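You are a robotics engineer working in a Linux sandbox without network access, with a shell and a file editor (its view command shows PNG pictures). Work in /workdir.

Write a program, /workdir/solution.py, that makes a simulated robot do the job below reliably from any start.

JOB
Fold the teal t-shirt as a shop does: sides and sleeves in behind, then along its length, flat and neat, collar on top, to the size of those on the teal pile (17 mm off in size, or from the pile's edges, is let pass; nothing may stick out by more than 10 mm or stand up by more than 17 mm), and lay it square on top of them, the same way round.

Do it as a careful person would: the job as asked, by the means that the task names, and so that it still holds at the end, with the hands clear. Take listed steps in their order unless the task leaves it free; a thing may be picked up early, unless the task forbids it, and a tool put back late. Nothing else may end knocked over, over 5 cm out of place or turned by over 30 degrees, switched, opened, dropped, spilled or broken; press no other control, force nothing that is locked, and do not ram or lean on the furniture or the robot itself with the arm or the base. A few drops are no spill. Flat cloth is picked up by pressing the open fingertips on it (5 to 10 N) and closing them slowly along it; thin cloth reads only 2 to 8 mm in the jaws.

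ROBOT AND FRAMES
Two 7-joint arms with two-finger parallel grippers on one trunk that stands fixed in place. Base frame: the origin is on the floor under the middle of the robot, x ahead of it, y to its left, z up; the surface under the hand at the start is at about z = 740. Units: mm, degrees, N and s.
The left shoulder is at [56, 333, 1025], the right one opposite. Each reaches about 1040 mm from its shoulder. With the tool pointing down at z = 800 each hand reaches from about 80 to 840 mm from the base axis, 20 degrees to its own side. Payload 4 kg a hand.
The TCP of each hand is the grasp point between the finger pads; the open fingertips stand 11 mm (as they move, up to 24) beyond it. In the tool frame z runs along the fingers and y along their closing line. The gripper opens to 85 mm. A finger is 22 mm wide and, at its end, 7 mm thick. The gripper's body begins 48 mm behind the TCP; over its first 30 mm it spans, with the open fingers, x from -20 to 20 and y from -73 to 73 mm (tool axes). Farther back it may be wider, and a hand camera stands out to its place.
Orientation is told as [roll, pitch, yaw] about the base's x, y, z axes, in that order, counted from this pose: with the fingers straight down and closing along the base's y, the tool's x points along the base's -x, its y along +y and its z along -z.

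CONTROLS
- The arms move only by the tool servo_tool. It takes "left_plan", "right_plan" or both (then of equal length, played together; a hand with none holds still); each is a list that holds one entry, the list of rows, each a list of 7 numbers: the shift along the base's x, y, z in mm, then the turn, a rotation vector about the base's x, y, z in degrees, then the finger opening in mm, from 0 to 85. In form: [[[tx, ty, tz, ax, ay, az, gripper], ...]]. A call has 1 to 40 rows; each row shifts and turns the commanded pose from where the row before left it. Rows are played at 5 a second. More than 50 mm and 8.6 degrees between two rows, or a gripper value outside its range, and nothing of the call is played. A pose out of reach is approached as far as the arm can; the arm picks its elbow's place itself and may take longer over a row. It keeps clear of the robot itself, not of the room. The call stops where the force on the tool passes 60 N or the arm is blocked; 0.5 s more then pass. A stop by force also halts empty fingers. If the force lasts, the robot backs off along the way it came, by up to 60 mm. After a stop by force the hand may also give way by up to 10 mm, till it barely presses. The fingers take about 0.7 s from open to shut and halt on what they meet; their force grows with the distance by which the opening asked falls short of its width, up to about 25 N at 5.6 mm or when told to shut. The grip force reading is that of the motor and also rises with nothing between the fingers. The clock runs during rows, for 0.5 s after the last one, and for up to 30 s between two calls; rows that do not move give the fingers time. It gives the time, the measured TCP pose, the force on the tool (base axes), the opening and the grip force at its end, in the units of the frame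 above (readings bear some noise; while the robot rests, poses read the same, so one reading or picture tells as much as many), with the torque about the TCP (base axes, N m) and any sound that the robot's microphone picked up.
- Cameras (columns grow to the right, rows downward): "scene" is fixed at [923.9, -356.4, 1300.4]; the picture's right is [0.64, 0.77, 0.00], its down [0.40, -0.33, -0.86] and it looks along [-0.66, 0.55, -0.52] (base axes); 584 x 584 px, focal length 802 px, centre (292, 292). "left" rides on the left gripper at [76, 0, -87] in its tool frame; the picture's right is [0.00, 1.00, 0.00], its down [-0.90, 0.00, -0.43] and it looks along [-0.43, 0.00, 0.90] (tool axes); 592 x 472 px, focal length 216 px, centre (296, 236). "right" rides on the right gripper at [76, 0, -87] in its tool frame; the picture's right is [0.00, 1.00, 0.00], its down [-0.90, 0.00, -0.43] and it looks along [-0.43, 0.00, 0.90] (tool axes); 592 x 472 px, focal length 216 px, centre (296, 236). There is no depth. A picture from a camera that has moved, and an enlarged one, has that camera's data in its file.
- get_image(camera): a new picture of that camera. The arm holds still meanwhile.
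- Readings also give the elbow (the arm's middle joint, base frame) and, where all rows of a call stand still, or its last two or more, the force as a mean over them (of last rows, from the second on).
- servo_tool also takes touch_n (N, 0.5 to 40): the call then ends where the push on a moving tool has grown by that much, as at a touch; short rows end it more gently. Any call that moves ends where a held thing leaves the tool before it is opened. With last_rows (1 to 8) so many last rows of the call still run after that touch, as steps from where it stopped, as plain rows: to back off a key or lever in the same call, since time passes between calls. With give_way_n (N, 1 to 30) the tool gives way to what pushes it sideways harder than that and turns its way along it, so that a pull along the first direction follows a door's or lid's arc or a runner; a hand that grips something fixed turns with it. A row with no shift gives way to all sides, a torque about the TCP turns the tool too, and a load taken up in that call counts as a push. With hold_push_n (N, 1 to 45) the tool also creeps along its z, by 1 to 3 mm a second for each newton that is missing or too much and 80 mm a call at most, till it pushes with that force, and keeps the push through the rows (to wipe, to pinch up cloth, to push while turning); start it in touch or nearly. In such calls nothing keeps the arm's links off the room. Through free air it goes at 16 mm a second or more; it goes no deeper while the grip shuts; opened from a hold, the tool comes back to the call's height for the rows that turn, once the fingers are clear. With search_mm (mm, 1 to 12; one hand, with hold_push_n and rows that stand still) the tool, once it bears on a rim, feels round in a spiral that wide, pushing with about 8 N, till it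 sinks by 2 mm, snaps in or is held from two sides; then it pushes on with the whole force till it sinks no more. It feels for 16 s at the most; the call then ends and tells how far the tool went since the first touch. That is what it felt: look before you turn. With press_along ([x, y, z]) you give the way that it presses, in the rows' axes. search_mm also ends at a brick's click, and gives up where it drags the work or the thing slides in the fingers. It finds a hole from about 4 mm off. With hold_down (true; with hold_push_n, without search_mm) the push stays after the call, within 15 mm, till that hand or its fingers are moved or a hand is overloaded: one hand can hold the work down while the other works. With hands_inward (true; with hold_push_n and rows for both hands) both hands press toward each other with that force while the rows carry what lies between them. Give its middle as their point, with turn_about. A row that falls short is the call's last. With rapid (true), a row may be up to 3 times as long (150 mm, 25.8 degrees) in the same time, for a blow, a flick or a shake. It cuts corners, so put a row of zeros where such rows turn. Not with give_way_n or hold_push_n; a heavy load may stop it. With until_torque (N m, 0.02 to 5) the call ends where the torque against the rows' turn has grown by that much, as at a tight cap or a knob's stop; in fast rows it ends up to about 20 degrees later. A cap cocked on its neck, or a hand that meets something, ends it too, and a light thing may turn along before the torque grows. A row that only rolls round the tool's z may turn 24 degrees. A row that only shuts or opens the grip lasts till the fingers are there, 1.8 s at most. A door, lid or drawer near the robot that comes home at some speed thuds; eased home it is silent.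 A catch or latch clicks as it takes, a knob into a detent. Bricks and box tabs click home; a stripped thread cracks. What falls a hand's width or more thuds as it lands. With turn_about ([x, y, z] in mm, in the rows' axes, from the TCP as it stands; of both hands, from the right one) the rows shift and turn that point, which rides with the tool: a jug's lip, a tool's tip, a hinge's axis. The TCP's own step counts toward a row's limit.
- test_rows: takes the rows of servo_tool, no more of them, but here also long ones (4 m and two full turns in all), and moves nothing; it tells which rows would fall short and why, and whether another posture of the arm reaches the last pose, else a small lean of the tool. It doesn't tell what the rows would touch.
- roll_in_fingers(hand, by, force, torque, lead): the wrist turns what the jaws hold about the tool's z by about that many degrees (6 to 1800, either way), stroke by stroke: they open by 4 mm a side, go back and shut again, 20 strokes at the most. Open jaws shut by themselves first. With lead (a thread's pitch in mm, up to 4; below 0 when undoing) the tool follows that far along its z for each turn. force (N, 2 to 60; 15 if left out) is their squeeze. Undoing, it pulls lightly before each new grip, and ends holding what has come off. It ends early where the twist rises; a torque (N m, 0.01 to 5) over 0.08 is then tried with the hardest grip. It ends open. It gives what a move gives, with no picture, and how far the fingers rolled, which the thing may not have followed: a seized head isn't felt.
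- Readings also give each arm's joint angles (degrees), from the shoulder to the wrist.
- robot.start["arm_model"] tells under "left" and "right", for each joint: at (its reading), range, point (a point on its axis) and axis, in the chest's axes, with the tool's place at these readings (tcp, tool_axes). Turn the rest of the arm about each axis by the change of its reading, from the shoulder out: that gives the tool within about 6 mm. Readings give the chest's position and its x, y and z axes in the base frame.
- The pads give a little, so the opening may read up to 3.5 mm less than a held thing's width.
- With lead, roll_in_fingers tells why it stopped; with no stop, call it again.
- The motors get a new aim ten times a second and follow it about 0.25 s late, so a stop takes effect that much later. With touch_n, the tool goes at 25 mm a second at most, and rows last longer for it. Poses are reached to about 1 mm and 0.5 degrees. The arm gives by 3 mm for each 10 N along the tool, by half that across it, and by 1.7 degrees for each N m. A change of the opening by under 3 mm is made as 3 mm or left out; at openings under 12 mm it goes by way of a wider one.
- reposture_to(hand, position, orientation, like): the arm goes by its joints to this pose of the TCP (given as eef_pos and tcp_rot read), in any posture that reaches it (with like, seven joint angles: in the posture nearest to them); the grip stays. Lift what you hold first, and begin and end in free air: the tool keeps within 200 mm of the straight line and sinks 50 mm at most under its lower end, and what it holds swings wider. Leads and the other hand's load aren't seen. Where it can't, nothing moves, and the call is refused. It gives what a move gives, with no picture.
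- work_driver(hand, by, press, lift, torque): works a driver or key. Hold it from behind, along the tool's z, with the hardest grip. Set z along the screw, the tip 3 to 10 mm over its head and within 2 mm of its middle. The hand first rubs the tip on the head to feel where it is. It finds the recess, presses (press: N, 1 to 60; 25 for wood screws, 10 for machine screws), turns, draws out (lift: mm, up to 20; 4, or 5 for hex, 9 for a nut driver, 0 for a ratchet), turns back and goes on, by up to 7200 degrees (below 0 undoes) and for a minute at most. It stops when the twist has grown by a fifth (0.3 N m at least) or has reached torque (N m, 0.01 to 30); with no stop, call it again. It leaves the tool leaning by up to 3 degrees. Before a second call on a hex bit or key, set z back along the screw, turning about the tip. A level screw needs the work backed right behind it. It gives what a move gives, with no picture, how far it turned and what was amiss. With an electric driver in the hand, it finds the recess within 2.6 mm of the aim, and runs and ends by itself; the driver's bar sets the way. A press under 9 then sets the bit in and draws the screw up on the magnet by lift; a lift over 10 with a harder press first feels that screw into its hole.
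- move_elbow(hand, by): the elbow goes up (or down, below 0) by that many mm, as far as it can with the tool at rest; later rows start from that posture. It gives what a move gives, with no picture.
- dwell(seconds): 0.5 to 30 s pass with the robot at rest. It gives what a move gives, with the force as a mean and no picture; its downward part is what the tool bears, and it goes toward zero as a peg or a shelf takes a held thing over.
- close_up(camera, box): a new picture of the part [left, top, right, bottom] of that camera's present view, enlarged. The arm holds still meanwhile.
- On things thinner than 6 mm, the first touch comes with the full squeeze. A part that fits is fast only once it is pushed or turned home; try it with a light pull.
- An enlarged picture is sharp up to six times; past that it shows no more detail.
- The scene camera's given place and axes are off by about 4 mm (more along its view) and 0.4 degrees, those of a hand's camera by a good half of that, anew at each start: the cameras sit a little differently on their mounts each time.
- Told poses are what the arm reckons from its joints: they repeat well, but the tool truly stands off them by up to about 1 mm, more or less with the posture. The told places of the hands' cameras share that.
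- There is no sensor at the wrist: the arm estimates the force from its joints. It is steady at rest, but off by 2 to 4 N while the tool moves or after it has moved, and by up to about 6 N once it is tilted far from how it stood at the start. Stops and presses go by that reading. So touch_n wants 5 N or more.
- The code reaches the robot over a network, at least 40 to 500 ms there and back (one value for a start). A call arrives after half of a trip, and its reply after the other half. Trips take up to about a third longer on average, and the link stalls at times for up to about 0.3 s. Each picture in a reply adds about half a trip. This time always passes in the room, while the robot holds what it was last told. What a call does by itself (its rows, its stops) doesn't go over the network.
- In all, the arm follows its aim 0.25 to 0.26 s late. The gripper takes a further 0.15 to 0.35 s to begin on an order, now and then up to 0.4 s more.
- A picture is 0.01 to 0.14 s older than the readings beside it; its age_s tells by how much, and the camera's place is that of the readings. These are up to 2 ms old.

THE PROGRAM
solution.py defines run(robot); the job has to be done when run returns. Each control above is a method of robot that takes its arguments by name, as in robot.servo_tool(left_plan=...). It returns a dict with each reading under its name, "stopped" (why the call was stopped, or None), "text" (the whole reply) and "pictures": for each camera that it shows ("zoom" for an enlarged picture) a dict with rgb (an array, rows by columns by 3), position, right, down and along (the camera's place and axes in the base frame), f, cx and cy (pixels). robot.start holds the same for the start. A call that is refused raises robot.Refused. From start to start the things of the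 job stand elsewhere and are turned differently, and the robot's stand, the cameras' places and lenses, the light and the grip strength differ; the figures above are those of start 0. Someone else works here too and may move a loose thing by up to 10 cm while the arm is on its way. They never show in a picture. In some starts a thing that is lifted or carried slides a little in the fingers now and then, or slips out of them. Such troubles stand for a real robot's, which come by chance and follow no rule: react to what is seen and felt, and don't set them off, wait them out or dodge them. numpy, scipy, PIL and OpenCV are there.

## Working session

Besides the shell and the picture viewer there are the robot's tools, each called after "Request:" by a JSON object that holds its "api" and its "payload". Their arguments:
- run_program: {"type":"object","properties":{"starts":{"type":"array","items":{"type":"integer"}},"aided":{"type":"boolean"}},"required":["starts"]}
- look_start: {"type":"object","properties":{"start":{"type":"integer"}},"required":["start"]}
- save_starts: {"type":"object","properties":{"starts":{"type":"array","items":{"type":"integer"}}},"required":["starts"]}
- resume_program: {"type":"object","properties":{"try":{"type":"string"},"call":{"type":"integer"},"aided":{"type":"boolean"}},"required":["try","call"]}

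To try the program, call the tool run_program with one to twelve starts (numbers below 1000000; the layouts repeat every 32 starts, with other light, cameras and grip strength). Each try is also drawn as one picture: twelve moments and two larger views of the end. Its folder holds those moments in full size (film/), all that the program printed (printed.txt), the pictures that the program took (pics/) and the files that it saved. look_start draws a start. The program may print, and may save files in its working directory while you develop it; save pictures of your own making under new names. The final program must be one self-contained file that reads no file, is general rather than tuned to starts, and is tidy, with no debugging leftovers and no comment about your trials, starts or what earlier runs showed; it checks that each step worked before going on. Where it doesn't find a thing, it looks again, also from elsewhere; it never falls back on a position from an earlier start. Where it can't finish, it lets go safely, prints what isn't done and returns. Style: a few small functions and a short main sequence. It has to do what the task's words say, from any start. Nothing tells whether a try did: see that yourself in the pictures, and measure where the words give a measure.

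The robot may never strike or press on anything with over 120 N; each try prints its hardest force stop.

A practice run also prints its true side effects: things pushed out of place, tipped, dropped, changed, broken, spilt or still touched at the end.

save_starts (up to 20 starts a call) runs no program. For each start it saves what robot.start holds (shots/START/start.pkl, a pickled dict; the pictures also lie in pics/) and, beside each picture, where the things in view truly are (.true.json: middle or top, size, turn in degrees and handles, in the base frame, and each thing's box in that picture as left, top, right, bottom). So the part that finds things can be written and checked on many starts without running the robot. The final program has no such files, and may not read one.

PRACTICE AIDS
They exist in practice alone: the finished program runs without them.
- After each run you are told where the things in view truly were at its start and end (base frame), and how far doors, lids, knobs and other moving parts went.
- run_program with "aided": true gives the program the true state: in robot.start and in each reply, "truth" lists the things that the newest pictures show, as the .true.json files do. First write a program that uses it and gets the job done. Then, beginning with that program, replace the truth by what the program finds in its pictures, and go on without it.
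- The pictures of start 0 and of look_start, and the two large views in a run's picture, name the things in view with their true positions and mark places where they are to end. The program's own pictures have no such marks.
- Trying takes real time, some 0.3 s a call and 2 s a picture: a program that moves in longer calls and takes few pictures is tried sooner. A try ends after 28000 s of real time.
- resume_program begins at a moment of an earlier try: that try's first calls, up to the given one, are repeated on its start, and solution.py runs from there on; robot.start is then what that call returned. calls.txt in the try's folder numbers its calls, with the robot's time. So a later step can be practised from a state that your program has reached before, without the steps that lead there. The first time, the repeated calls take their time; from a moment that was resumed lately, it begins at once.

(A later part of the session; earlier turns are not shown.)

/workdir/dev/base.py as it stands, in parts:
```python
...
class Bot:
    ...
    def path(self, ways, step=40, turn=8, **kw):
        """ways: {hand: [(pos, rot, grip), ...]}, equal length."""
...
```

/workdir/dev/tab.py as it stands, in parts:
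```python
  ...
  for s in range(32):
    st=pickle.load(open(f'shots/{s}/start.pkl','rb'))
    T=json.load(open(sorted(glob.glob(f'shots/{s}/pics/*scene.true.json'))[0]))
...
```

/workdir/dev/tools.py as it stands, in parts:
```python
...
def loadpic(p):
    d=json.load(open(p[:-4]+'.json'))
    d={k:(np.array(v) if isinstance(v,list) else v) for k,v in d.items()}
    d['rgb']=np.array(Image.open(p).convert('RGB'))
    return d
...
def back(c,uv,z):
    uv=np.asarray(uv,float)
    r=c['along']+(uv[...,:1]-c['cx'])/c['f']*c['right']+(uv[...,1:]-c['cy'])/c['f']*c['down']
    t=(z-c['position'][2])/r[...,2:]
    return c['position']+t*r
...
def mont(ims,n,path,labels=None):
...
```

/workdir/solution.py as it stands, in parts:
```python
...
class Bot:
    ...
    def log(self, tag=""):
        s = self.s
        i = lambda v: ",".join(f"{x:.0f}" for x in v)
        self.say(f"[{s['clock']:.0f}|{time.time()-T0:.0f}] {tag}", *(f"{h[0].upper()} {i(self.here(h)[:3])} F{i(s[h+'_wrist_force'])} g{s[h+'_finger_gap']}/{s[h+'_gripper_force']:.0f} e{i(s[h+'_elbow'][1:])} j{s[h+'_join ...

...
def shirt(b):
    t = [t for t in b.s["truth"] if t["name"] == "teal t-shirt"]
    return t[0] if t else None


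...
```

View /tmp/o.png

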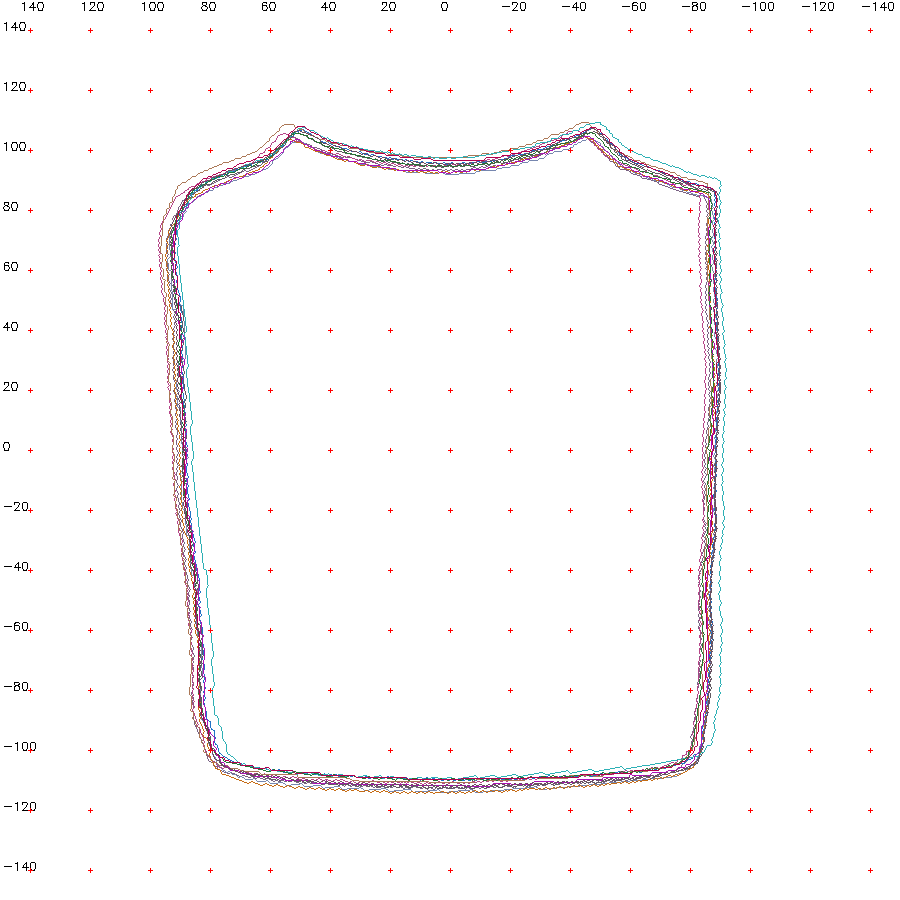

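```bash
cd /workdir; cat > dev/core.py <<'E'
"""Fold the teal t-shirt as a shop does and lay it square on the pile.

Places on the table are complex numbers x + iy (base frame, mm); heights count from the table top.
"""
from collections import namedtuple

import cv2
import numpy as np
from scipy.spatial import cKDTree
from scipy.spatial.transform import Rotation as Rot

HANDS = ("left", "right")
SHOULDER = {"left": 58 + 333j, "right": 58 - 333j}
SHOULDER_Z, UPPER_ARM, FOREARM, HAND = 1025, 421, 314, 309
TABLE_Z, PILE_HEIGHT = 740, 62
OPEN, JAWS = 85, 30

# Half outline of a shirt on the pile: along it toward the collar + i * across.
FOLDED = [97, 100 + 28j, 108 + 49j, 96 + 61j, 87 + 86j, 70 + 90j, -60 + 85j, -104 + 81j, -109 + 50j, -110]


class Trouble(Exception):
    """A step did not work."""


class Frame(namedtuple("Frame", "origin axis")):
    """A place and a unit direction on the table."""

    def __call__(self, local):
        return self.origin + self.axis * local

    def local(self, place):
        return (place - self.origin) / self.axis


def unit(degrees):
    return np.exp(1j * np.radians(degrees))


def heading(vector):
    return np.degrees(np.angle(vector))


def wrap(degrees):
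    return (degrees + 180) % 360 - 180


def xy(places):
    return np.stack([np.real(places), np.imag(places)], -1)


# ---------------------------------------------------------------- arms
# A pose: x, y and height of the fingertips, heading of the camera's side, lean (x, y), opening.

def tool_turn(side, lean):
    return Rot.from_rotvec([lean.imag, -lean.real, 0], degrees=True) * Rot.from_euler("z", side + 180, degrees=True)


def tcp(pose):
    """The TCP's position and turn at a pose."""
    turn = tool_turn(pose[3], complex(*pose[4:6]))
    x, y, z = turn.apply(np.diag([-1, 1, -1]))
    length = np.interp(pose[6], [20, 40, 60, 85], [24.2, 22.5, 18.7, 10.7])
    drop = -z[2] * length + 11 * abs(x[2]) + (pose[6] / 2 + 7) * abs(y[2])
    tip = z * length - x * 11 * np.clip(4 * x[2], -1, 1)
    return np.array([pose[0] - tip[0], pose[1] - tip[1], TABLE_Z + pose[2] + drop]), turn


def strain(hand, pose):
    """How far a pose lies outside the arm's easy range; 0 within it."""
    position, turn = tcp(pose)
    fingers = turn.apply([0, 0, -1])
    wrist = position - HAND * fingers - [*xy(SHOULDER[hand]), SHOULDER_Z]
    d = np.linalg.norm(wrist)
    if not 290 < d < 700:
        return max(d - 700, 290 - d) + 1
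    along = (UPPER_ARM ** 2 - FOREARM ** 2 + d * d) / (2 * d)
    up = np.array([0, 0, 1]) - wrist * wrist[2] / d ** 2
    elbow = wrist * along / d + up / np.linalg.norm(up) * np.sqrt(UPPER_ARM ** 2 - along ** 2)
    return max(0, np.degrees(np.arccos((wrist - elbow) @ fingers / FOREARM)) - 106)


def pose(hand, place, height, opening, side=None, tilt=0):
    """The reachable pose nearest to the wished tilt, with both fingertips level."""
    if side is None:
        side = heading(place - SHOULDER[hand])
    tilts = sorted(range(-24, 79, 3), key=lambda t: abs(t - tilt))
    poses = [np.array([*xy(place), height, side, *xy(t * unit(side)), opening]) for t in tilts]
    return next((p for p in poses if strain(hand, p) == 0), None) if False else min(poses, key=lambda p: strain(hand, p))


def rows_between(start, goal, count):
    steps = [tcp(start + (goal - start) * i / count) for i in range(count + 1)]
    return np.array([[*(b[0] - a[0]), *(b[1] * a[1].inv()).as_rotvec(degrees=True), goal[6]]
                     for a, b in zip(steps, steps[1:])])


class Arms:
    """The robot with its newest readings."""

    def __init__(self, robot):
        self.robot, self.state = robot, dict(robot.start)
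        self.opening = {h: OPEN if self.state[h + "_finger_gap"] > 60 else JAWS if self.state[h + "_finger_gap"] > 20 else 0 for h in HANDS}

    def call(self, tool, **arguments):
        reply = getattr(self.robot, tool)(**arguments)
        self.state.update(reply)
        return reply

    def play(self, rows, **options):
        self.opening.update({h: r[-1][6] for h, r in rows.items()})
        return self.call("servo_tool", **{h + "_plan": [np.array(r, float).tolist()] for h, r in rows.items()}, **options)

    def here(self, hand):
        """The hand's present pose; its heading counts on past half a turn, as the wrist does."""
        position = np.array(self.state[hand + "_eef_pos"])
        turn = Rot.from_euler("xyz", self.state[hand + "_tcp_rot"], degrees=True)
        fingers = turn.apply([0, 0, -1])
        lean = unit(heading(complex(*fingers[:2]))) * np.degrees(np.arccos(np.clip(-fingers[2], -1, 1)))
        side = heading(complex(*(tool_turn(-180, lean).inv() * turn).apply([-1, 0, 0])[:2]))
        wrist = self.state[hand + "_joint angles"][6] * (-1 if hand == "left" else 1)
        about = heading(complex(*position[:2]) - SHOULDER[hand]) + wrist
        result = np.array([0, 0, 0, about + wrap(side - about), *xy(lean), self.opening[hand]])
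        result[:3] = position - tcp(result)[0]
        return result

    def place(self, hand):
        return complex(*self.here(hand)[:2])

    def move(self, ways, step=45, **options):
        """Take the hands together through their lists of poses; tell why they were stopped, if so."""
        start, rows = {h: self.here(h) for h in ways}, {h: [] for h in ways}
        for goals in zip(*ways.values()):
            goal = dict(zip(ways, goals))
            for count in range(1, 200):
                part = {h: rows_between(start[h], goal[h], count) for h in ways}
                every = np.vstack(list(part.values()))
                if np.linalg.norm(every[:, :3], axis=1).max() < step and np.linalg.norm(every[:, 3:6], axis=1).max() < 8.4:
                    break
            for h in ways:
                rows[h] += part[h].tolist()
            start = goal
        for i in range(0, len(rows[h]), 40):
            stopped = self.play({h: rows[h][i:i + 40] for h in ways}, **options)["stopped"]
            if stopped:
                return stopped

    def rise(self, hands, by):
        self.move({h: [self.here(h) + [0, 0, by, 0, 0, 0, 0]] for h in hands})

    def picture(self, hand):
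        return self.call("get_image", camera=hand)["pictures"][hand]


# ---------------------------------------------------------------- seeing

def pixels(picture, places, height):
    ray = np.concatenate([xy(places), np.full((*np.shape(places), 1), TABLE_Z + height)], -1) - picture["position"]
    depth = np.maximum(ray @ picture["along"], 1)
    return [(picture[c] - .5 + picture["f"] * (ray @ picture[axis]) / depth).astype(np.float32)
            for c, axis in (("cx", "right"), ("cy", "down"))]


def colours(picture, places, height):
    """The colours seen at a grid of places; black where the fingers or the picture's rim hide them."""
    rgb = cv2.GaussianBlur(picture["rgb"].astype(np.float32), (0, 0), .6)
    rgb[262:, :222] = rgb[262:, 370:] = rgb[370:] = 0
    return cv2.remap(rgb, *pixels(picture, places, height), cv2.INTER_LINEAR)


def grid(frame, half, pitch):
    steps = np.arange(-half, half + 1, pitch)
    return frame(steps[:, None] + 1j * steps)


def inks(rgb):
    """Masks of the teal cloth and of its pink and yellow print."""
    r, g, b = np.moveaxis(rgb + 2, -1, 0)
    teal = (2 * r < .66 * (g + b)) & (g > .75 * b) & (g > 24)
    pink = (r > 1.3 * g) & (b > 1.08 * g) & (r > 50)
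    return teal, pink


def outlines(mask, places):
    mask = cv2.morphologyEx(mask.astype(np.uint8), cv2.MORPH_OPEN, np.ones((3, 3)))
    found = cv2.findContours(mask, cv2.RETR_EXTERNAL, cv2.CHAIN_APPROX_NONE)[0]
    return [places[c[:, 0, 1], c[:, 0, 0]] for c in sorted(found, key=cv2.contourArea, reverse=True)]


def along(points, pitch):
    """Evenly spaced points round a polygon."""
    ring = np.append(points, points[0])
    way = np.append(0, np.cumsum(abs(np.diff(ring))))
    return np.interp(np.arange(0, way[-1], pitch), way, ring)


def mirrored(half):
    return along(np.append(half, np.conj(half[-2:0:-1])), 6)


def fit(model, edge, headings=range(0, 360, 30)):
    """The frame in which a model outline lies best on an edge, and their mean distance."""
    tree, best = cKDTree(xy(edge)), (None, np.inf)
    for angle in headings:
        frame = Frame(edge.mean() - unit(angle) * model.mean(), unit(angle))
        for reach in np.geomspace(80, 6, 45):
            distance, index = tree.query(xy(frame(model)))
            weights = (1 + (distance / reach) ** 2) ** -2
            ours, theirs = np.average(model, weights=weights), np.average(edge[index], weights=weights)
            axis = unit(heading(np.sum(weights * (edge[index] - theirs) * np.conj(model - ours))))
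            frame = Frame(theirs - axis * ours, axis)
        best = min(best, (frame, np.minimum(distance, 20).mean()), key=lambda b: b[1])
    return best


def sharpest_corners(edge):
    """Grips just inside the two sharpest corners of an outline that lie well apart."""
    edge = along(edge, 2)
    ahead, behind = (np.roll(edge, k) - edge for k in (-16, 16))
    turn = heading(ahead / -behind)
    turn *= np.sign(turn.sum())
    first = turn.argmax()
    second = np.where(abs(edge - edge[first]) > 130, turn, -180).argmax()
    return [edge[i] + 22 * unit(heading(ahead[i] + behind[i])) for i in (first, second)]


def strongest_border(pictures, origin, headings, half, distances):
    """The straight border, bright to dark as seen from the origin, as a frame that points across it."""
    best = (-1, None)
    for angle in headings:
        places = origin + unit(angle) * (distances[:, None] + 1j * np.linspace(-half, half, 41))
        drops = []
        for picture in pictures:
            light = colours(picture, places, 0).mean(-1)
            seen = (light[:-3] > 0) & (light[5:].min(initial=1) >= 0) & (np.roll(light, -2, 0)[3:] > 0)
            drops.append(np.clip(np.log((light[:-3] + 5) / (light[3:] + 5)), -.5, .5) * seen)
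        score = np.max(drops, 0).mean(1)
        best = max(best, (score.max(), Frame(origin + unit(angle) * distances[score.argmax() + 2], unit(angle))), key=lambda b: b[0])
    return best[1]


def look_pose(hand, place, height, side=0):
    return pose(hand, place - 60 * unit(side), height - 110, OPEN, side, 9)


def rest_pose(hand):
    return pose(hand, 400 + 1j * SHOULDER[hand].imag, 380, OPEN, 0, 9)


def look(arms, hand, place, height, side=0):
    other = HANDS[hand == "left"]
    arms.move({hand: [look_pose(hand, place, height, side)], other: [rest_pose(other)]})
    return arms.picture(hand)


def cloth(picture, centre, height, pile=None):
    """The outline of the largest teal thing round a place, the pile left out, and whether its print shows."""
    places = grid(Frame(centre, 1), 390, 1.5)
    teal, pink = inks(colours(picture, places, height))
    mask = teal | pink
    if pile:
        rim = pile(mirrored(FOLDED) * 1.13)
        hidden = np.zeros(picture["rgb"].shape[:2], np.uint8)
        corners = np.vstack([np.stack(pixels(picture, rim, z), -1) for z in (0, PILE_HEIGHT)])
        cv2.fillConvexPoly(hidden, cv2.convexHull(corners.round().astype(np.int32)), 1)
        mask &= cv2.remap(hidden, *pixels(picture, places, height), cv2.INTER_NEAREST) == 0
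    found = outlines(mask, places)
    if not found or len(found[0]) < 250:
        raise Trouble("the shirt is not in view")
    return found[0], (pink & mask).sum() > 150


def find_pile(arms, place, side):
    picture = look(arms, "right", place, 430, side)
    places = grid(Frame(place, 1), 240, 1.5)
    teal, pink = inks(colours(picture, places, PILE_HEIGHT - 9))
    fits = [fit(mirrored(FOLDED), edge[abs(edge - place) < 175]) for edge in outlines(teal | pink, places)[:2]
            if (abs(edge - place) < 175).sum() > 150]
    return min(fits, key=lambda f: f[1], default=(None, np.inf))


def survey(arms):
    """Find the table's front and left edges, the pile and the loose shirt."""
    for hand in HANDS:
        goal = pose(hand, 380 + .75j * SHOULDER[hand].imag, 440, OPEN, 0, 6)
        position, turn = tcp(goal)
        arms.call("reposture_to", hand=hand, position=position.tolist(),
                  orientation=turn.as_euler("xyz", degrees=True).tolist(), like=[15, 5, 0, 95, 0, 75, -15])
    pictures = [arms.picture(h) for h in HANDS]
    places = grid(Frame(500, 1), 900, 5)
    things = []
    for picture in pictures[::-1]:
        teal, pink = inks(colours(picture, places, 40))
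        mask = cv2.morphologyEx((teal | pink).astype(np.uint8), cv2.MORPH_CLOSE, np.ones((11, 11)))
        depth = 5 * cv2.distanceTransform(mask, cv2.DIST_L2, 5)
        while True:
            for place in things:
                depth[abs(places - place) < 170] = 0
            if depth.max() < 35:
                break
            things.append(places.flat[depth.argmax()])
    if len(things) < 2:
        raise Trouble("the shirt and the pile are not both in view")
    things = sorted(things[:2], key=np.imag)
    front = strongest_border(pictures, things[1], np.arange(120, 241.), 350, np.arange(120, 480, 3.))
    table = Frame(front.origin, -front.axis)
    left = strongest_border(pictures, table(120), [heading(table.axis) + 90], 90, np.arange(200, 900, 3.))
    return table, left, things


# ---------------------------------------------------------------- handling cloth

def sides(places):
    """Camera headings and tilts with which the hands reach their places and stay clear of each other."""
    result = {}
    for hand, other in zip(HANDS, HANDS[::-1]):
        side, across = heading(places[hand] - SHOULDER[hand]), places[other] - places[hand]
        if abs(across) < 210:
            result[hand] = (heading(across) + np.clip(wrap(side - heading(across)), -45, 45), 24)
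        else:
            result[hand] = (side, 12)
    return result


def pinch(arms, places, how, height=12):
    arms.move({h: [pose(h, p, z, JAWS, *how[h]) for z in (height + 110, height)] for h, p in places.items()})
    press = dict(hold_push_n=7, press_along=[0, 0, -1])
    arms.play({h: [[0, 0, -3, 0, 0, 0, JAWS]] * 2 + [[.02, 0, 0, 0, 0, 0, JAWS]] * 2 for h in places}, **press)
    arms.play({h: [[.02, 0, 0, 0, 0, 0, 0]] * 5 for h in places}, **press)
    arms.rise(places, 10)


def let_go(arms, hands):
    arms.play({h: [[0, 0, 0, 0, 0, 0, JAWS]] * 4 + [[0, 0, 15, 0, 0, 0, JAWS]] * 2 + [[0, 0, 40, 0, 0, 0, JAWS]] * 2 for h in hands})


def lay_out(arms, work, grips, end):
    """Lift the shirt by two places, stretch it between them and draw it down flat toward the robot."""
    places = dict(zip(HANDS, sorted(grips, key=lambda p: -work.local(p).imag)))
    how = sides(places)
    pinch(arms, places, how, 30)

    def both(s, z, half, tilt=24):
        return {h: pose(h, work(s + 1j * half * k), z, 0, None, tilt) for h, k in zip(HANDS, (1, -1))}

    def through(*steps):
        return {h: [step[h] for step in steps] for h in HANDS}

    half = max(abs(grips[0] - grips[1]) / 2 - 10, 100)
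    arms.move(through({h: pose(h, p, 330, 0, *how[h]) for h, p in places.items()}, both(260, 450, half)))
    arms.move(through(both(260, 450, 240)), step=5.1, touch_n=5)
    half = abs(arms.place("left") - arms.place("right")) / 2 - V.get("slack", 8)
    arms.move(through(both(end + 470, 440, half), both(end + 380, 350, half), both(end + 210, 185, half),
                      both(end + 40, 22, half), both(end, 5, half)))
    let_go(arms, HANDS)


def fold(arms, starts, ends, how, landing):
    pinch(arms, starts, how)
    arc = np.radians([30, 60, 90, 120, 150, 180])
    arms.move({h: [pose(h, starts[h] + (ends[h] - starts[h]) * k, .42 * abs(ends[h] - starts[h]) * np.sin(a) + landing * k, 0, *how[h])
                   for a, k in zip(arc, (1 - np.cos(arc)) / 2)] for h in starts}, step=30)
    let_go(arms, starts)
E
python3 - <<'E'
import re
s=open('/workdir/dev/core.py').read()
s=s.replace("return next((p for p in poses if strain(hand, p) == 0), None) if False else min(poses, key=lambda p: strain(hand, p))","return min(poses, key=lambda p: strain(hand, p))")
s=s.replace("seen = (light[:-3] > 0) & (light[5:].min(initial=1) >= 0) & (np.roll(light, -2, 0)[3:] > 0)","seen = np.roll(light, -3, 0)[3:] > 0")
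open('/workdir/dev/core.py','w').write(s)
E
python3 - <<'E'
import pickle
print({tuple(int(round(x)) for x in pickle.load(open(f'/workdir/shots/{s}/start.pkl','rb'))['left_eef_pos']):s for s in range(32)})
E
cat > dev/hooks.py <<'E'


# ================================================================ dev hooks
import time
T0 = time.time()
LOG = open("log.txt", "w")
V = {}
KEYS = @KEYS@


def say(*a):
    print(*[(f"{x.real:.0f},{x.imag:.0f}" if isinstance(x, complex) else f"{x:.1f}" if isinstance(x, float) else x) for x in a], file=LOG, flush=True)


def start_no(robot):
    p = np.array(robot.start["left_eef_pos"])
    return KEYS[min(KEYS, key=lambda k: np.linalg.norm(p - k))]


_call = Arms.call
NCALL = [0]


def call(self, tool, **a):
    rep = _call(self, tool, **a)
    NCALL[0] += 1
    s = self.state
    i = lambda v: ",".join(f"{x:.0f}" for x in v)
    if tool not in ("get_image", "close_up"):
        def one(h):
            q = self.here(h)
            return f"{h[0].upper()} {i(q[:4])},t{np.hypot(*q[4:6]):.0f} F{i(s[h+'_wrist_force'])} g{s[h+'_finger_gap']}/{s[h+'_gripper_force']:.0f} e{s[h+'_elbow'][1]:.0f}"
        say(f"{NCALL[0]}[{s['clock']:.0f}|{time.time()-T0:.0f}]", *(one(h) for h in HANDS if h + "_plan" in a or a.get("hand") == h), "STOP " + str(s["stopped"])[:60] if s["stopped"] else "",
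            *[l[:170] for l in s["text"].split("\n") if "reach" in l or "sound" in l or "clear" in l])
    return rep


Arms.call = call


def shot(arms, hand, picture, centre, r, tag="", z=0):
    u, v = pixels(picture, centre + r * np.array([1 + 1j, 1 - 1j, -1 + 1j, -1 - 1j]), z)
    box = np.clip([[u.min(), v.min()], [u.max(), v.max()]], 0, [592, 472]).astype(int)
    arms.call("close_up", camera=hand, box=box.ravel().tolist())
    t = [t for t in arms.state.get("truth") or [] if t["name"] == "teal t-shirt"]
    say("  SHOT", NCALL[0], tag, *([np.array(t[0]["own_corners"] + [t[0]["neck"]]).astype(int).tolist(), t[0]["top_z"], t[0]["lies_open"]] if t else []))
E
cat > dev/mk.sh <<'E'
#!/bin/bash
# mk.sh main.py -> solution.py with dev hooks
cd /workdir; python3 - "$1" <<'P'
import sys,pickle
K={tuple(int(round(x)) for x in pickle.load(open(f'shots/{s}/start.pkl','rb'))['left_eef_pos']):s for s in range(32)}
open('solution.py','w').write(open('dev/core.py').read()+open('dev/hooks.py').read().replace('@KEYS@',repr(K))+open(sys.argv[1]).read())
P
python3 -m py_compile solution.py
E
chmod +x dev/mk.sh
cat > dev/m1.py <<'E'


def extreme(edge, work, direction):
    return work.local(edge)[(work.local(edge) * np.conj(direction)).real.argmax()]


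def run(robot):
    arms = Arms(robot)
    n = start_no(robot)
    table, left, things = survey(arms)
    side = heading(table.axis)
    say("table", table.origin, side, "left", left.origin, *things)
    pile, err = find_pile(arms, things[0], side)
    say("pile", pile.origin, heading(pile.axis), err)
    robot_at = table.local(0)
    t = max(robot_at.imag, table.local(pile(mirrored(FOLDED))).imag.max() + 245)
    t = min(t, table.local(left.origin).imag - 240)
    work = Frame(table(max(25, robot_at.real + 280) + 1j * t), table.axis)
    say("work", work.origin)
    pic = look(arms, "left", things[1], 420, side)
    edge, _ = cloth(pic, things[1], 12, pile)
    grips = sharpest_corners(edge)
    say("grips", *grips)
    shot(arms, "left", pic, things[1], 170, "heap")
    lay_out(arms, work, grips, 100)

    def view(tag):
        pic = look(arms, "left", work(220), 540, side)
        edge, face = cloth(pic, work(220), 5, pile)
        shot(arms, "left", pic, work(220), 270, f"{tag} face {face}")
        return edge
    edge = view("lay1")
    grips = [work(extreme(edge, work, 1 + k * 1j) - 15 - k * 17j) for k in (1, -1)]
    say("grips", *grips)
    lay_out(arms, work, grips, 15)
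    edge = view("lay2")
    a, b = (work(extreme(edge, work, -1 + k * 1j)) for k in (1, -1))
    hem = Frame((a + b) / 2, (a - b) / abs(a - b) / 1j)
    q = hem.local(edge)
    T = {0: 125, 1: 115, 2: 135}[n % 3]
    grips = [hem(q.real[abs(q.imag - k * T) < 4].max() - 17 + 1j * k * T) for k in (1, -1)]
    say("grips", *grips, T)
    lay_out(arms, work, grips, 50)
    edge = view("lay3")
E
dev/mk.sh dev/m1.py
python3 - <<'E'
import sys; sys.path.insert(0,'/workdir/dev')
from tools import loadpic,glob,np
import core as C, time
ims=[]
for s in [0,3,4,5,12,13,15,17,18,19,26,27]:
    c=loadpic(f'/workdir/runs/009_start{s}/pics/006_left.png')
    z=loadpic(f'/workdir/runs/009_start{s}/pics/007_zoom.png')
    import tools
    m=complex(*tools.back(z,[296,236],760))
    e,f=C.cloth(c,m,12) if s not in(13,15,17,19,4,26) else C.cloth(c,m,12,C.fit(C.mirrored(C.FOLDED),C.cloth(loadpic(f'/workdir/runs/009_start{s}/pics/008_right.png'),complex(*tools.back(loadpic(f'/workdir/runs/009_start{s}/pics/009_zoom.png'),[296,236],800)),53)[0])[0])
    g=C.sharpest_corners(e)
    im=z['rgb'].copy()
    import cv2
    u,v=C.pixels(z,e,12); cv2.polylines(im,[np.c_[u,v].astype(int)],True,(255,255,0),1)
    for p in g:
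        u,v=C.pixels(z,np.array([p]),12); cv2.circle(im,(int(u[0]),int(v[0])),6,(255,0,0),2)
    ims.append(cv2.resize(im,(355,283),interpolation=cv2.INTER_AREA)); print(s,abs(g[0]-g[1]),f)
tools.mont(ims,4,'/tmp/o.jpg')
t=time.time(); C.pose('left',500+100j,100,0); print(time.time()-t)
t=time.time(); C.fit(C.mirrored(C.FOLDED),e); print(time.time()-t)
E
```

```text
{(443, 315, 1061): 0, (470, 274, 1043): 1, (491, 232, 996): 2, (451, -90, 1078): 3, (440, 319, 1067): 4, (376, -3, 1055): 5, (525, 143, 1030): 6, (536, 420, 1053): 7, (410, 208, 1078): 8, (502, 208, 1049): 9, (514, 357, 1025): 10, (518, 261, 1007): 11, (376, 15, 1059): 12, (499, 215, 1024): 13, (481, 252, 1036): 14, (519, 329, 1006): 15, (464, 283, 1081): 16, (496, 223, 1011): 17, (376, -9, 1041): 18, (434, 327, 1098): 19, (495, 225, 1009): 20, (506, 199, 1009): 21, (420, 189, 1068): 22, (425, 176, 1062): 23, (511, 186, 1012): 24, (431, 161, 1077): 25, (494, 227, 1020): 26, (468, 417, 1009): 27, (532, 331, 1002): 28, (476, 263, 999): 29, (465, 280, 1038): 30, (474, 265, 1070): 31}Traceback (most recent call last):
  File "<stdin>", line 9, in <module>
TypeError: complex() takes at most 2 arguments (3 given)
```

View /tmp/o.jpg

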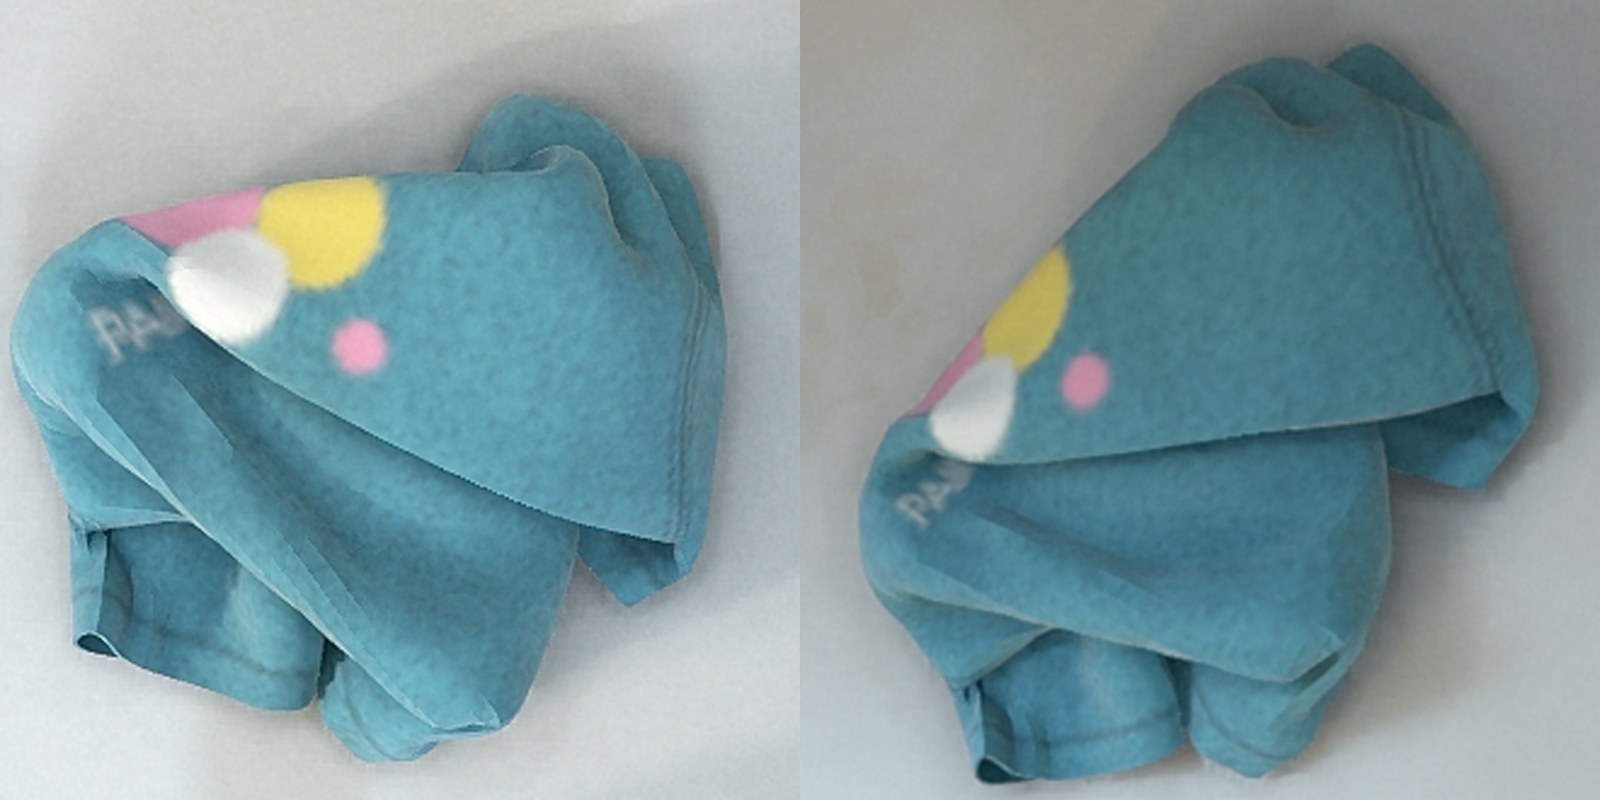

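```bash
cd /workdir; cat > /tmp/m.py <<'E'
import sys; sys.path.insert(0,'/workdir/dev')
from tools import loadpic,glob,np,cv2
import core as C, time, tools
ims=[]
for s in [0,3,4,5,12,13,15,17,18,19,26,27]:
    L=lambda n: loadpic(f'/workdir/runs/009_start{s}/pics/{n}.png')
    c=L('006_left'); z=L('007_zoom')
    m=complex(*tools.back(z,[296,236],760)[:2])
    pile,err=C.fit(C.mirrored(C.FOLDED),C.cloth(L('008_right'),complex(*tools.back(L('009_zoom'),[296,236],800)[:2]),53)[0])
    e,f=C.cloth(c,m,12,pile)
    g=C.sharpest_corners(e)
    im=z['rgb'].copy()
    u,v=C.pixels(z,e,12); cv2.polylines(im,[np.c_[u,v].astype(int)],True,(255,255,0),1)
    for p in g:
        u,v=C.pixels(z,np.array([p]),12); cv2.circle(im,(int(u[0]),int(v[0])),6,(255,0,0),2)
    ims.append(cv2.resize(im,(355,283),interpolation=cv2.INTER_AREA)); print(s,round(abs(g[0]-g[1])),f,np.round(pile.origin),round(C.heading(pile.axis),1),round(err,1))
tools.mont(ims,4,'/tmp/o.jpg')
t=time.time(); C.pose('left',500+100j,100,0); print(time.time()-t)
t=time.time(); print(C.fit(C.mirrored(C.FOLDED),e)[1]); print(time.time()-t)
E
python3 /tmp/m.py
```

```text
0 193 True (613-260j) -25.2 1.1
3 197 False (284-688j) -74.8 1.1
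4 191 False (462-218j) 24.9 1.2
5 188 True (548-578j) 21.3 1.0
12 193 False (561-655j) 32.2 1.3
13 190 True (498-286j) 1.6 1.2
15 190 True (573-151j) -12.9 1.0
17 192 True (388-341j) -8.1 0.9
18 191 False (632-624j) 1.5 1.6
19 190 False (682-205j) 14.1 1.7
26 190 True (718-266j) 23.9 1.1
27 193 True (483-152j) -0.6 0.9
0.002721548080444336
8.534338583786466
0.041861772537231445
```

View /tmp/o.jpg

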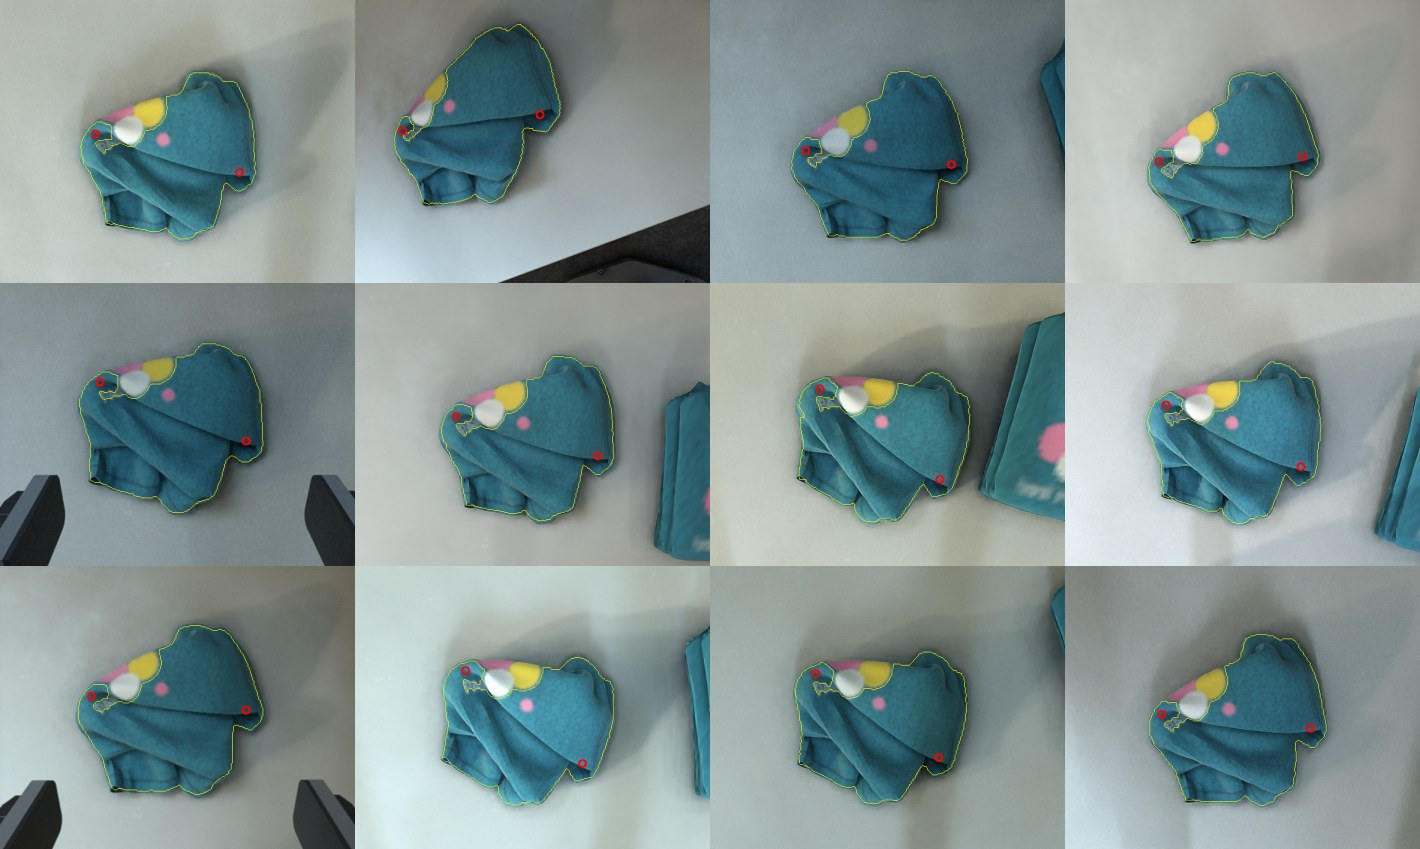

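```bash
cd /workdir; python3 - <<'E'
s=open('dev/core.py').read()
a=s.index('def inks'); b=s.index('def along')
s=s[:a]+'''def inks(rgb):
    """Masks of the teal cloth and of its pink and yellow print, with the table taken as grey."""
    light = rgb.sum(-1)
    table = np.median(rgb[light >= np.percentile(light[light > 0], 55)], axis=0)
    r, g, b = np.moveaxis(rgb / table + .01, -1, 0)
    teal = (2 * r < .68 * (g + b)) & (g > .75 * b) & (g > .15)
    pink = (r > 1.25 * g) & (b > 1.08 * g) & (r > .4)
    yellow = (g > 1.45 * b) & (r > g) & (r > .5)
    return teal, pink | yellow


def contours(mask):
    mask = cv2.morphologyEx(mask.astype(np.uint8), cv2.MORPH_OPEN, np.ones((3, 3)))
    found = cv2.findContours(mask, cv2.RETR_EXTERNAL, cv2.CHAIN_APPROX_NONE)[0]
    return sorted((c for c in found if cv2.contourArea(c) > 2500), key=cv2.contourArea, reverse=True)


'''+s[b:]
a=s.index('def cloth'); b=s.index('def survey')
s=s[:a]+'''def cloth(picture, centre, height, pile=None):
    """The outline of the teal thing nearest to a place, the pile left out, and whether its print shows."""
    places = grid(Frame(centre, 1), 390, 1.5)
    teal, ink = inks(colours(picture, places, height))
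    if pile:
        hidden = np.zeros(picture["rgb"].shape[:2], np.uint8)
        rim = np.vstack([np.stack(pixels(picture, pile(mirrored(FOLDED) * 1.13), z), -1) for z in (0, PILE_HEIGHT)])
        cv2.fillConvexPoly(hidden, cv2.convexHull(rim.round().astype(np.int32)), 1)
        teal &= cv2.remap(hidden, *pixels(picture, places, height), cv2.INTER_NEAREST) == 0
    found = contours(teal)
    if not found:
        raise Trouble("no teal cloth in view")
    nearest = max(found, key=lambda c: cv2.pointPolygonTest(c, (len(places) / 2,) * 2, True))
    inside = cv2.fillConvexPoly(np.zeros(teal.shape, np.uint8), cv2.convexHull(nearest), 1) > 0
    ink &= inside
    columns, rows = contours(teal & inside | (cv2.dilate(ink.astype(np.uint8), np.ones((5, 5))) > 0) & inside)[0][:, 0].T
    return places[rows, columns], ink.sum() > 200


def find_pile(arms, place, side):
    edge, _ = cloth(look(arms, "right", place, 430, side), place, PILE_HEIGHT - 9)
    return fit(mirrored(FOLDED), edge[abs(edge - place) < 200])


'''+s[b:]
s=s.replace('''        teal, pink = inks(colours(picture, places, 40))
        mask = cv2.morphologyEx((teal | pink).astype(np.uint8), cv2.MORPH_CLOSE, np.ones((11, 11)))''','''        teal = inks(colours(picture, places, 40))[0].astype(np.uint8)
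        mask = cv2.morphologyEx(cv2.medianBlur(teal, 3), cv2.MORPH_CLOSE, np.ones((11, 11)))''')
open('dev/core.py','w').write(s)
E
python3 /tmp/m.py; dev/mk.sh dev/m1.py
```

```text
0 172 True (613-260j) -25.2 1.1
3 174 True (284-688j) -74.9 1.1
4 171 True (462-218j) 24.5 1.5
5 168 True (548-578j) 21.3 1.0
12 171 True (561-655j) 32.2 1.4
13 170 True (498-286j) 1.6 1.1
15 169 True (573-151j) -12.9 1.1
17 171 True (388-341j) -8.1 0.9
18 167 True (632-624j) 2.0 1.4
19 169 True (682-205j) 14.3 1.4
26 174 True (718-266j) 24.2 1.1
27 172 True (483-152j) -0.2 1.0
0.0027375221252441406
6.956523429981418
0.04230093955993652
```

View /tmp/o.jpg

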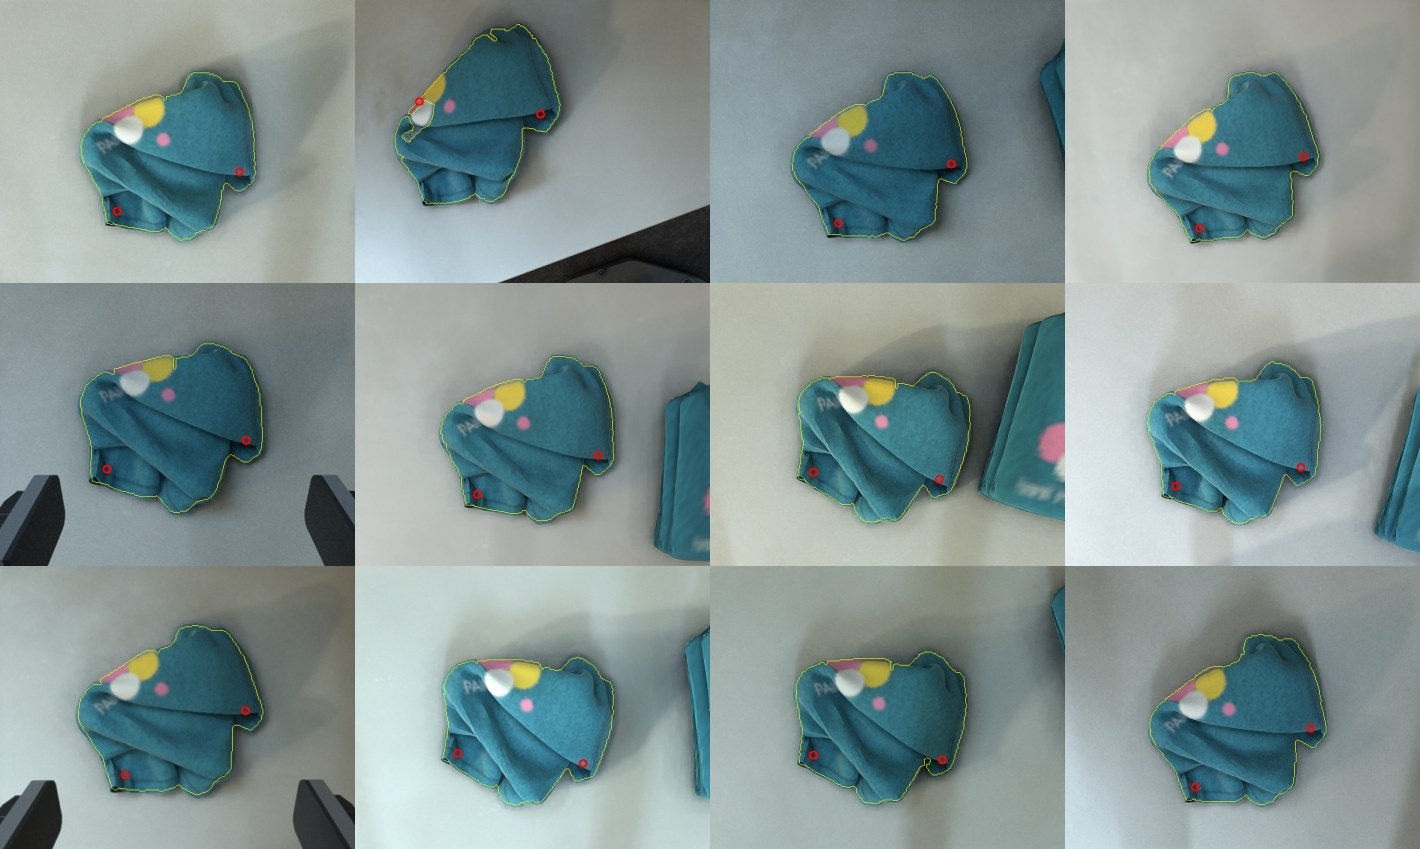

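```bash
cd /workdir; python3 - <<'E'
s=open('dev/core.py').read()
s=s.replace('''    columns, rows = contours(teal & inside | (cv2.dilate(ink.astype(np.uint8), np.ones((5, 5))) > 0) & inside)[0][:, 0].T
''','''    mask = cv2.morphologyEx((teal & inside | ink).astype(np.uint8), cv2.MORPH_CLOSE, cv2.getStructuringElement(cv2.MORPH_ELLIPSE, (11, 11)))
    columns, rows = contours(mask)[0][:, 0].T
''')
open('dev/core.py','w').write(s)
E
python3 /tmp/m.py | head -12 | cut -d' ' -f1,2 | xargs; dev/mk.sh dev/m1.py
```

```text
0 173 3 192 4 172 5 170 12 171 13 171 15 171 17 173 18 169 19 169 26 171 27 173
```

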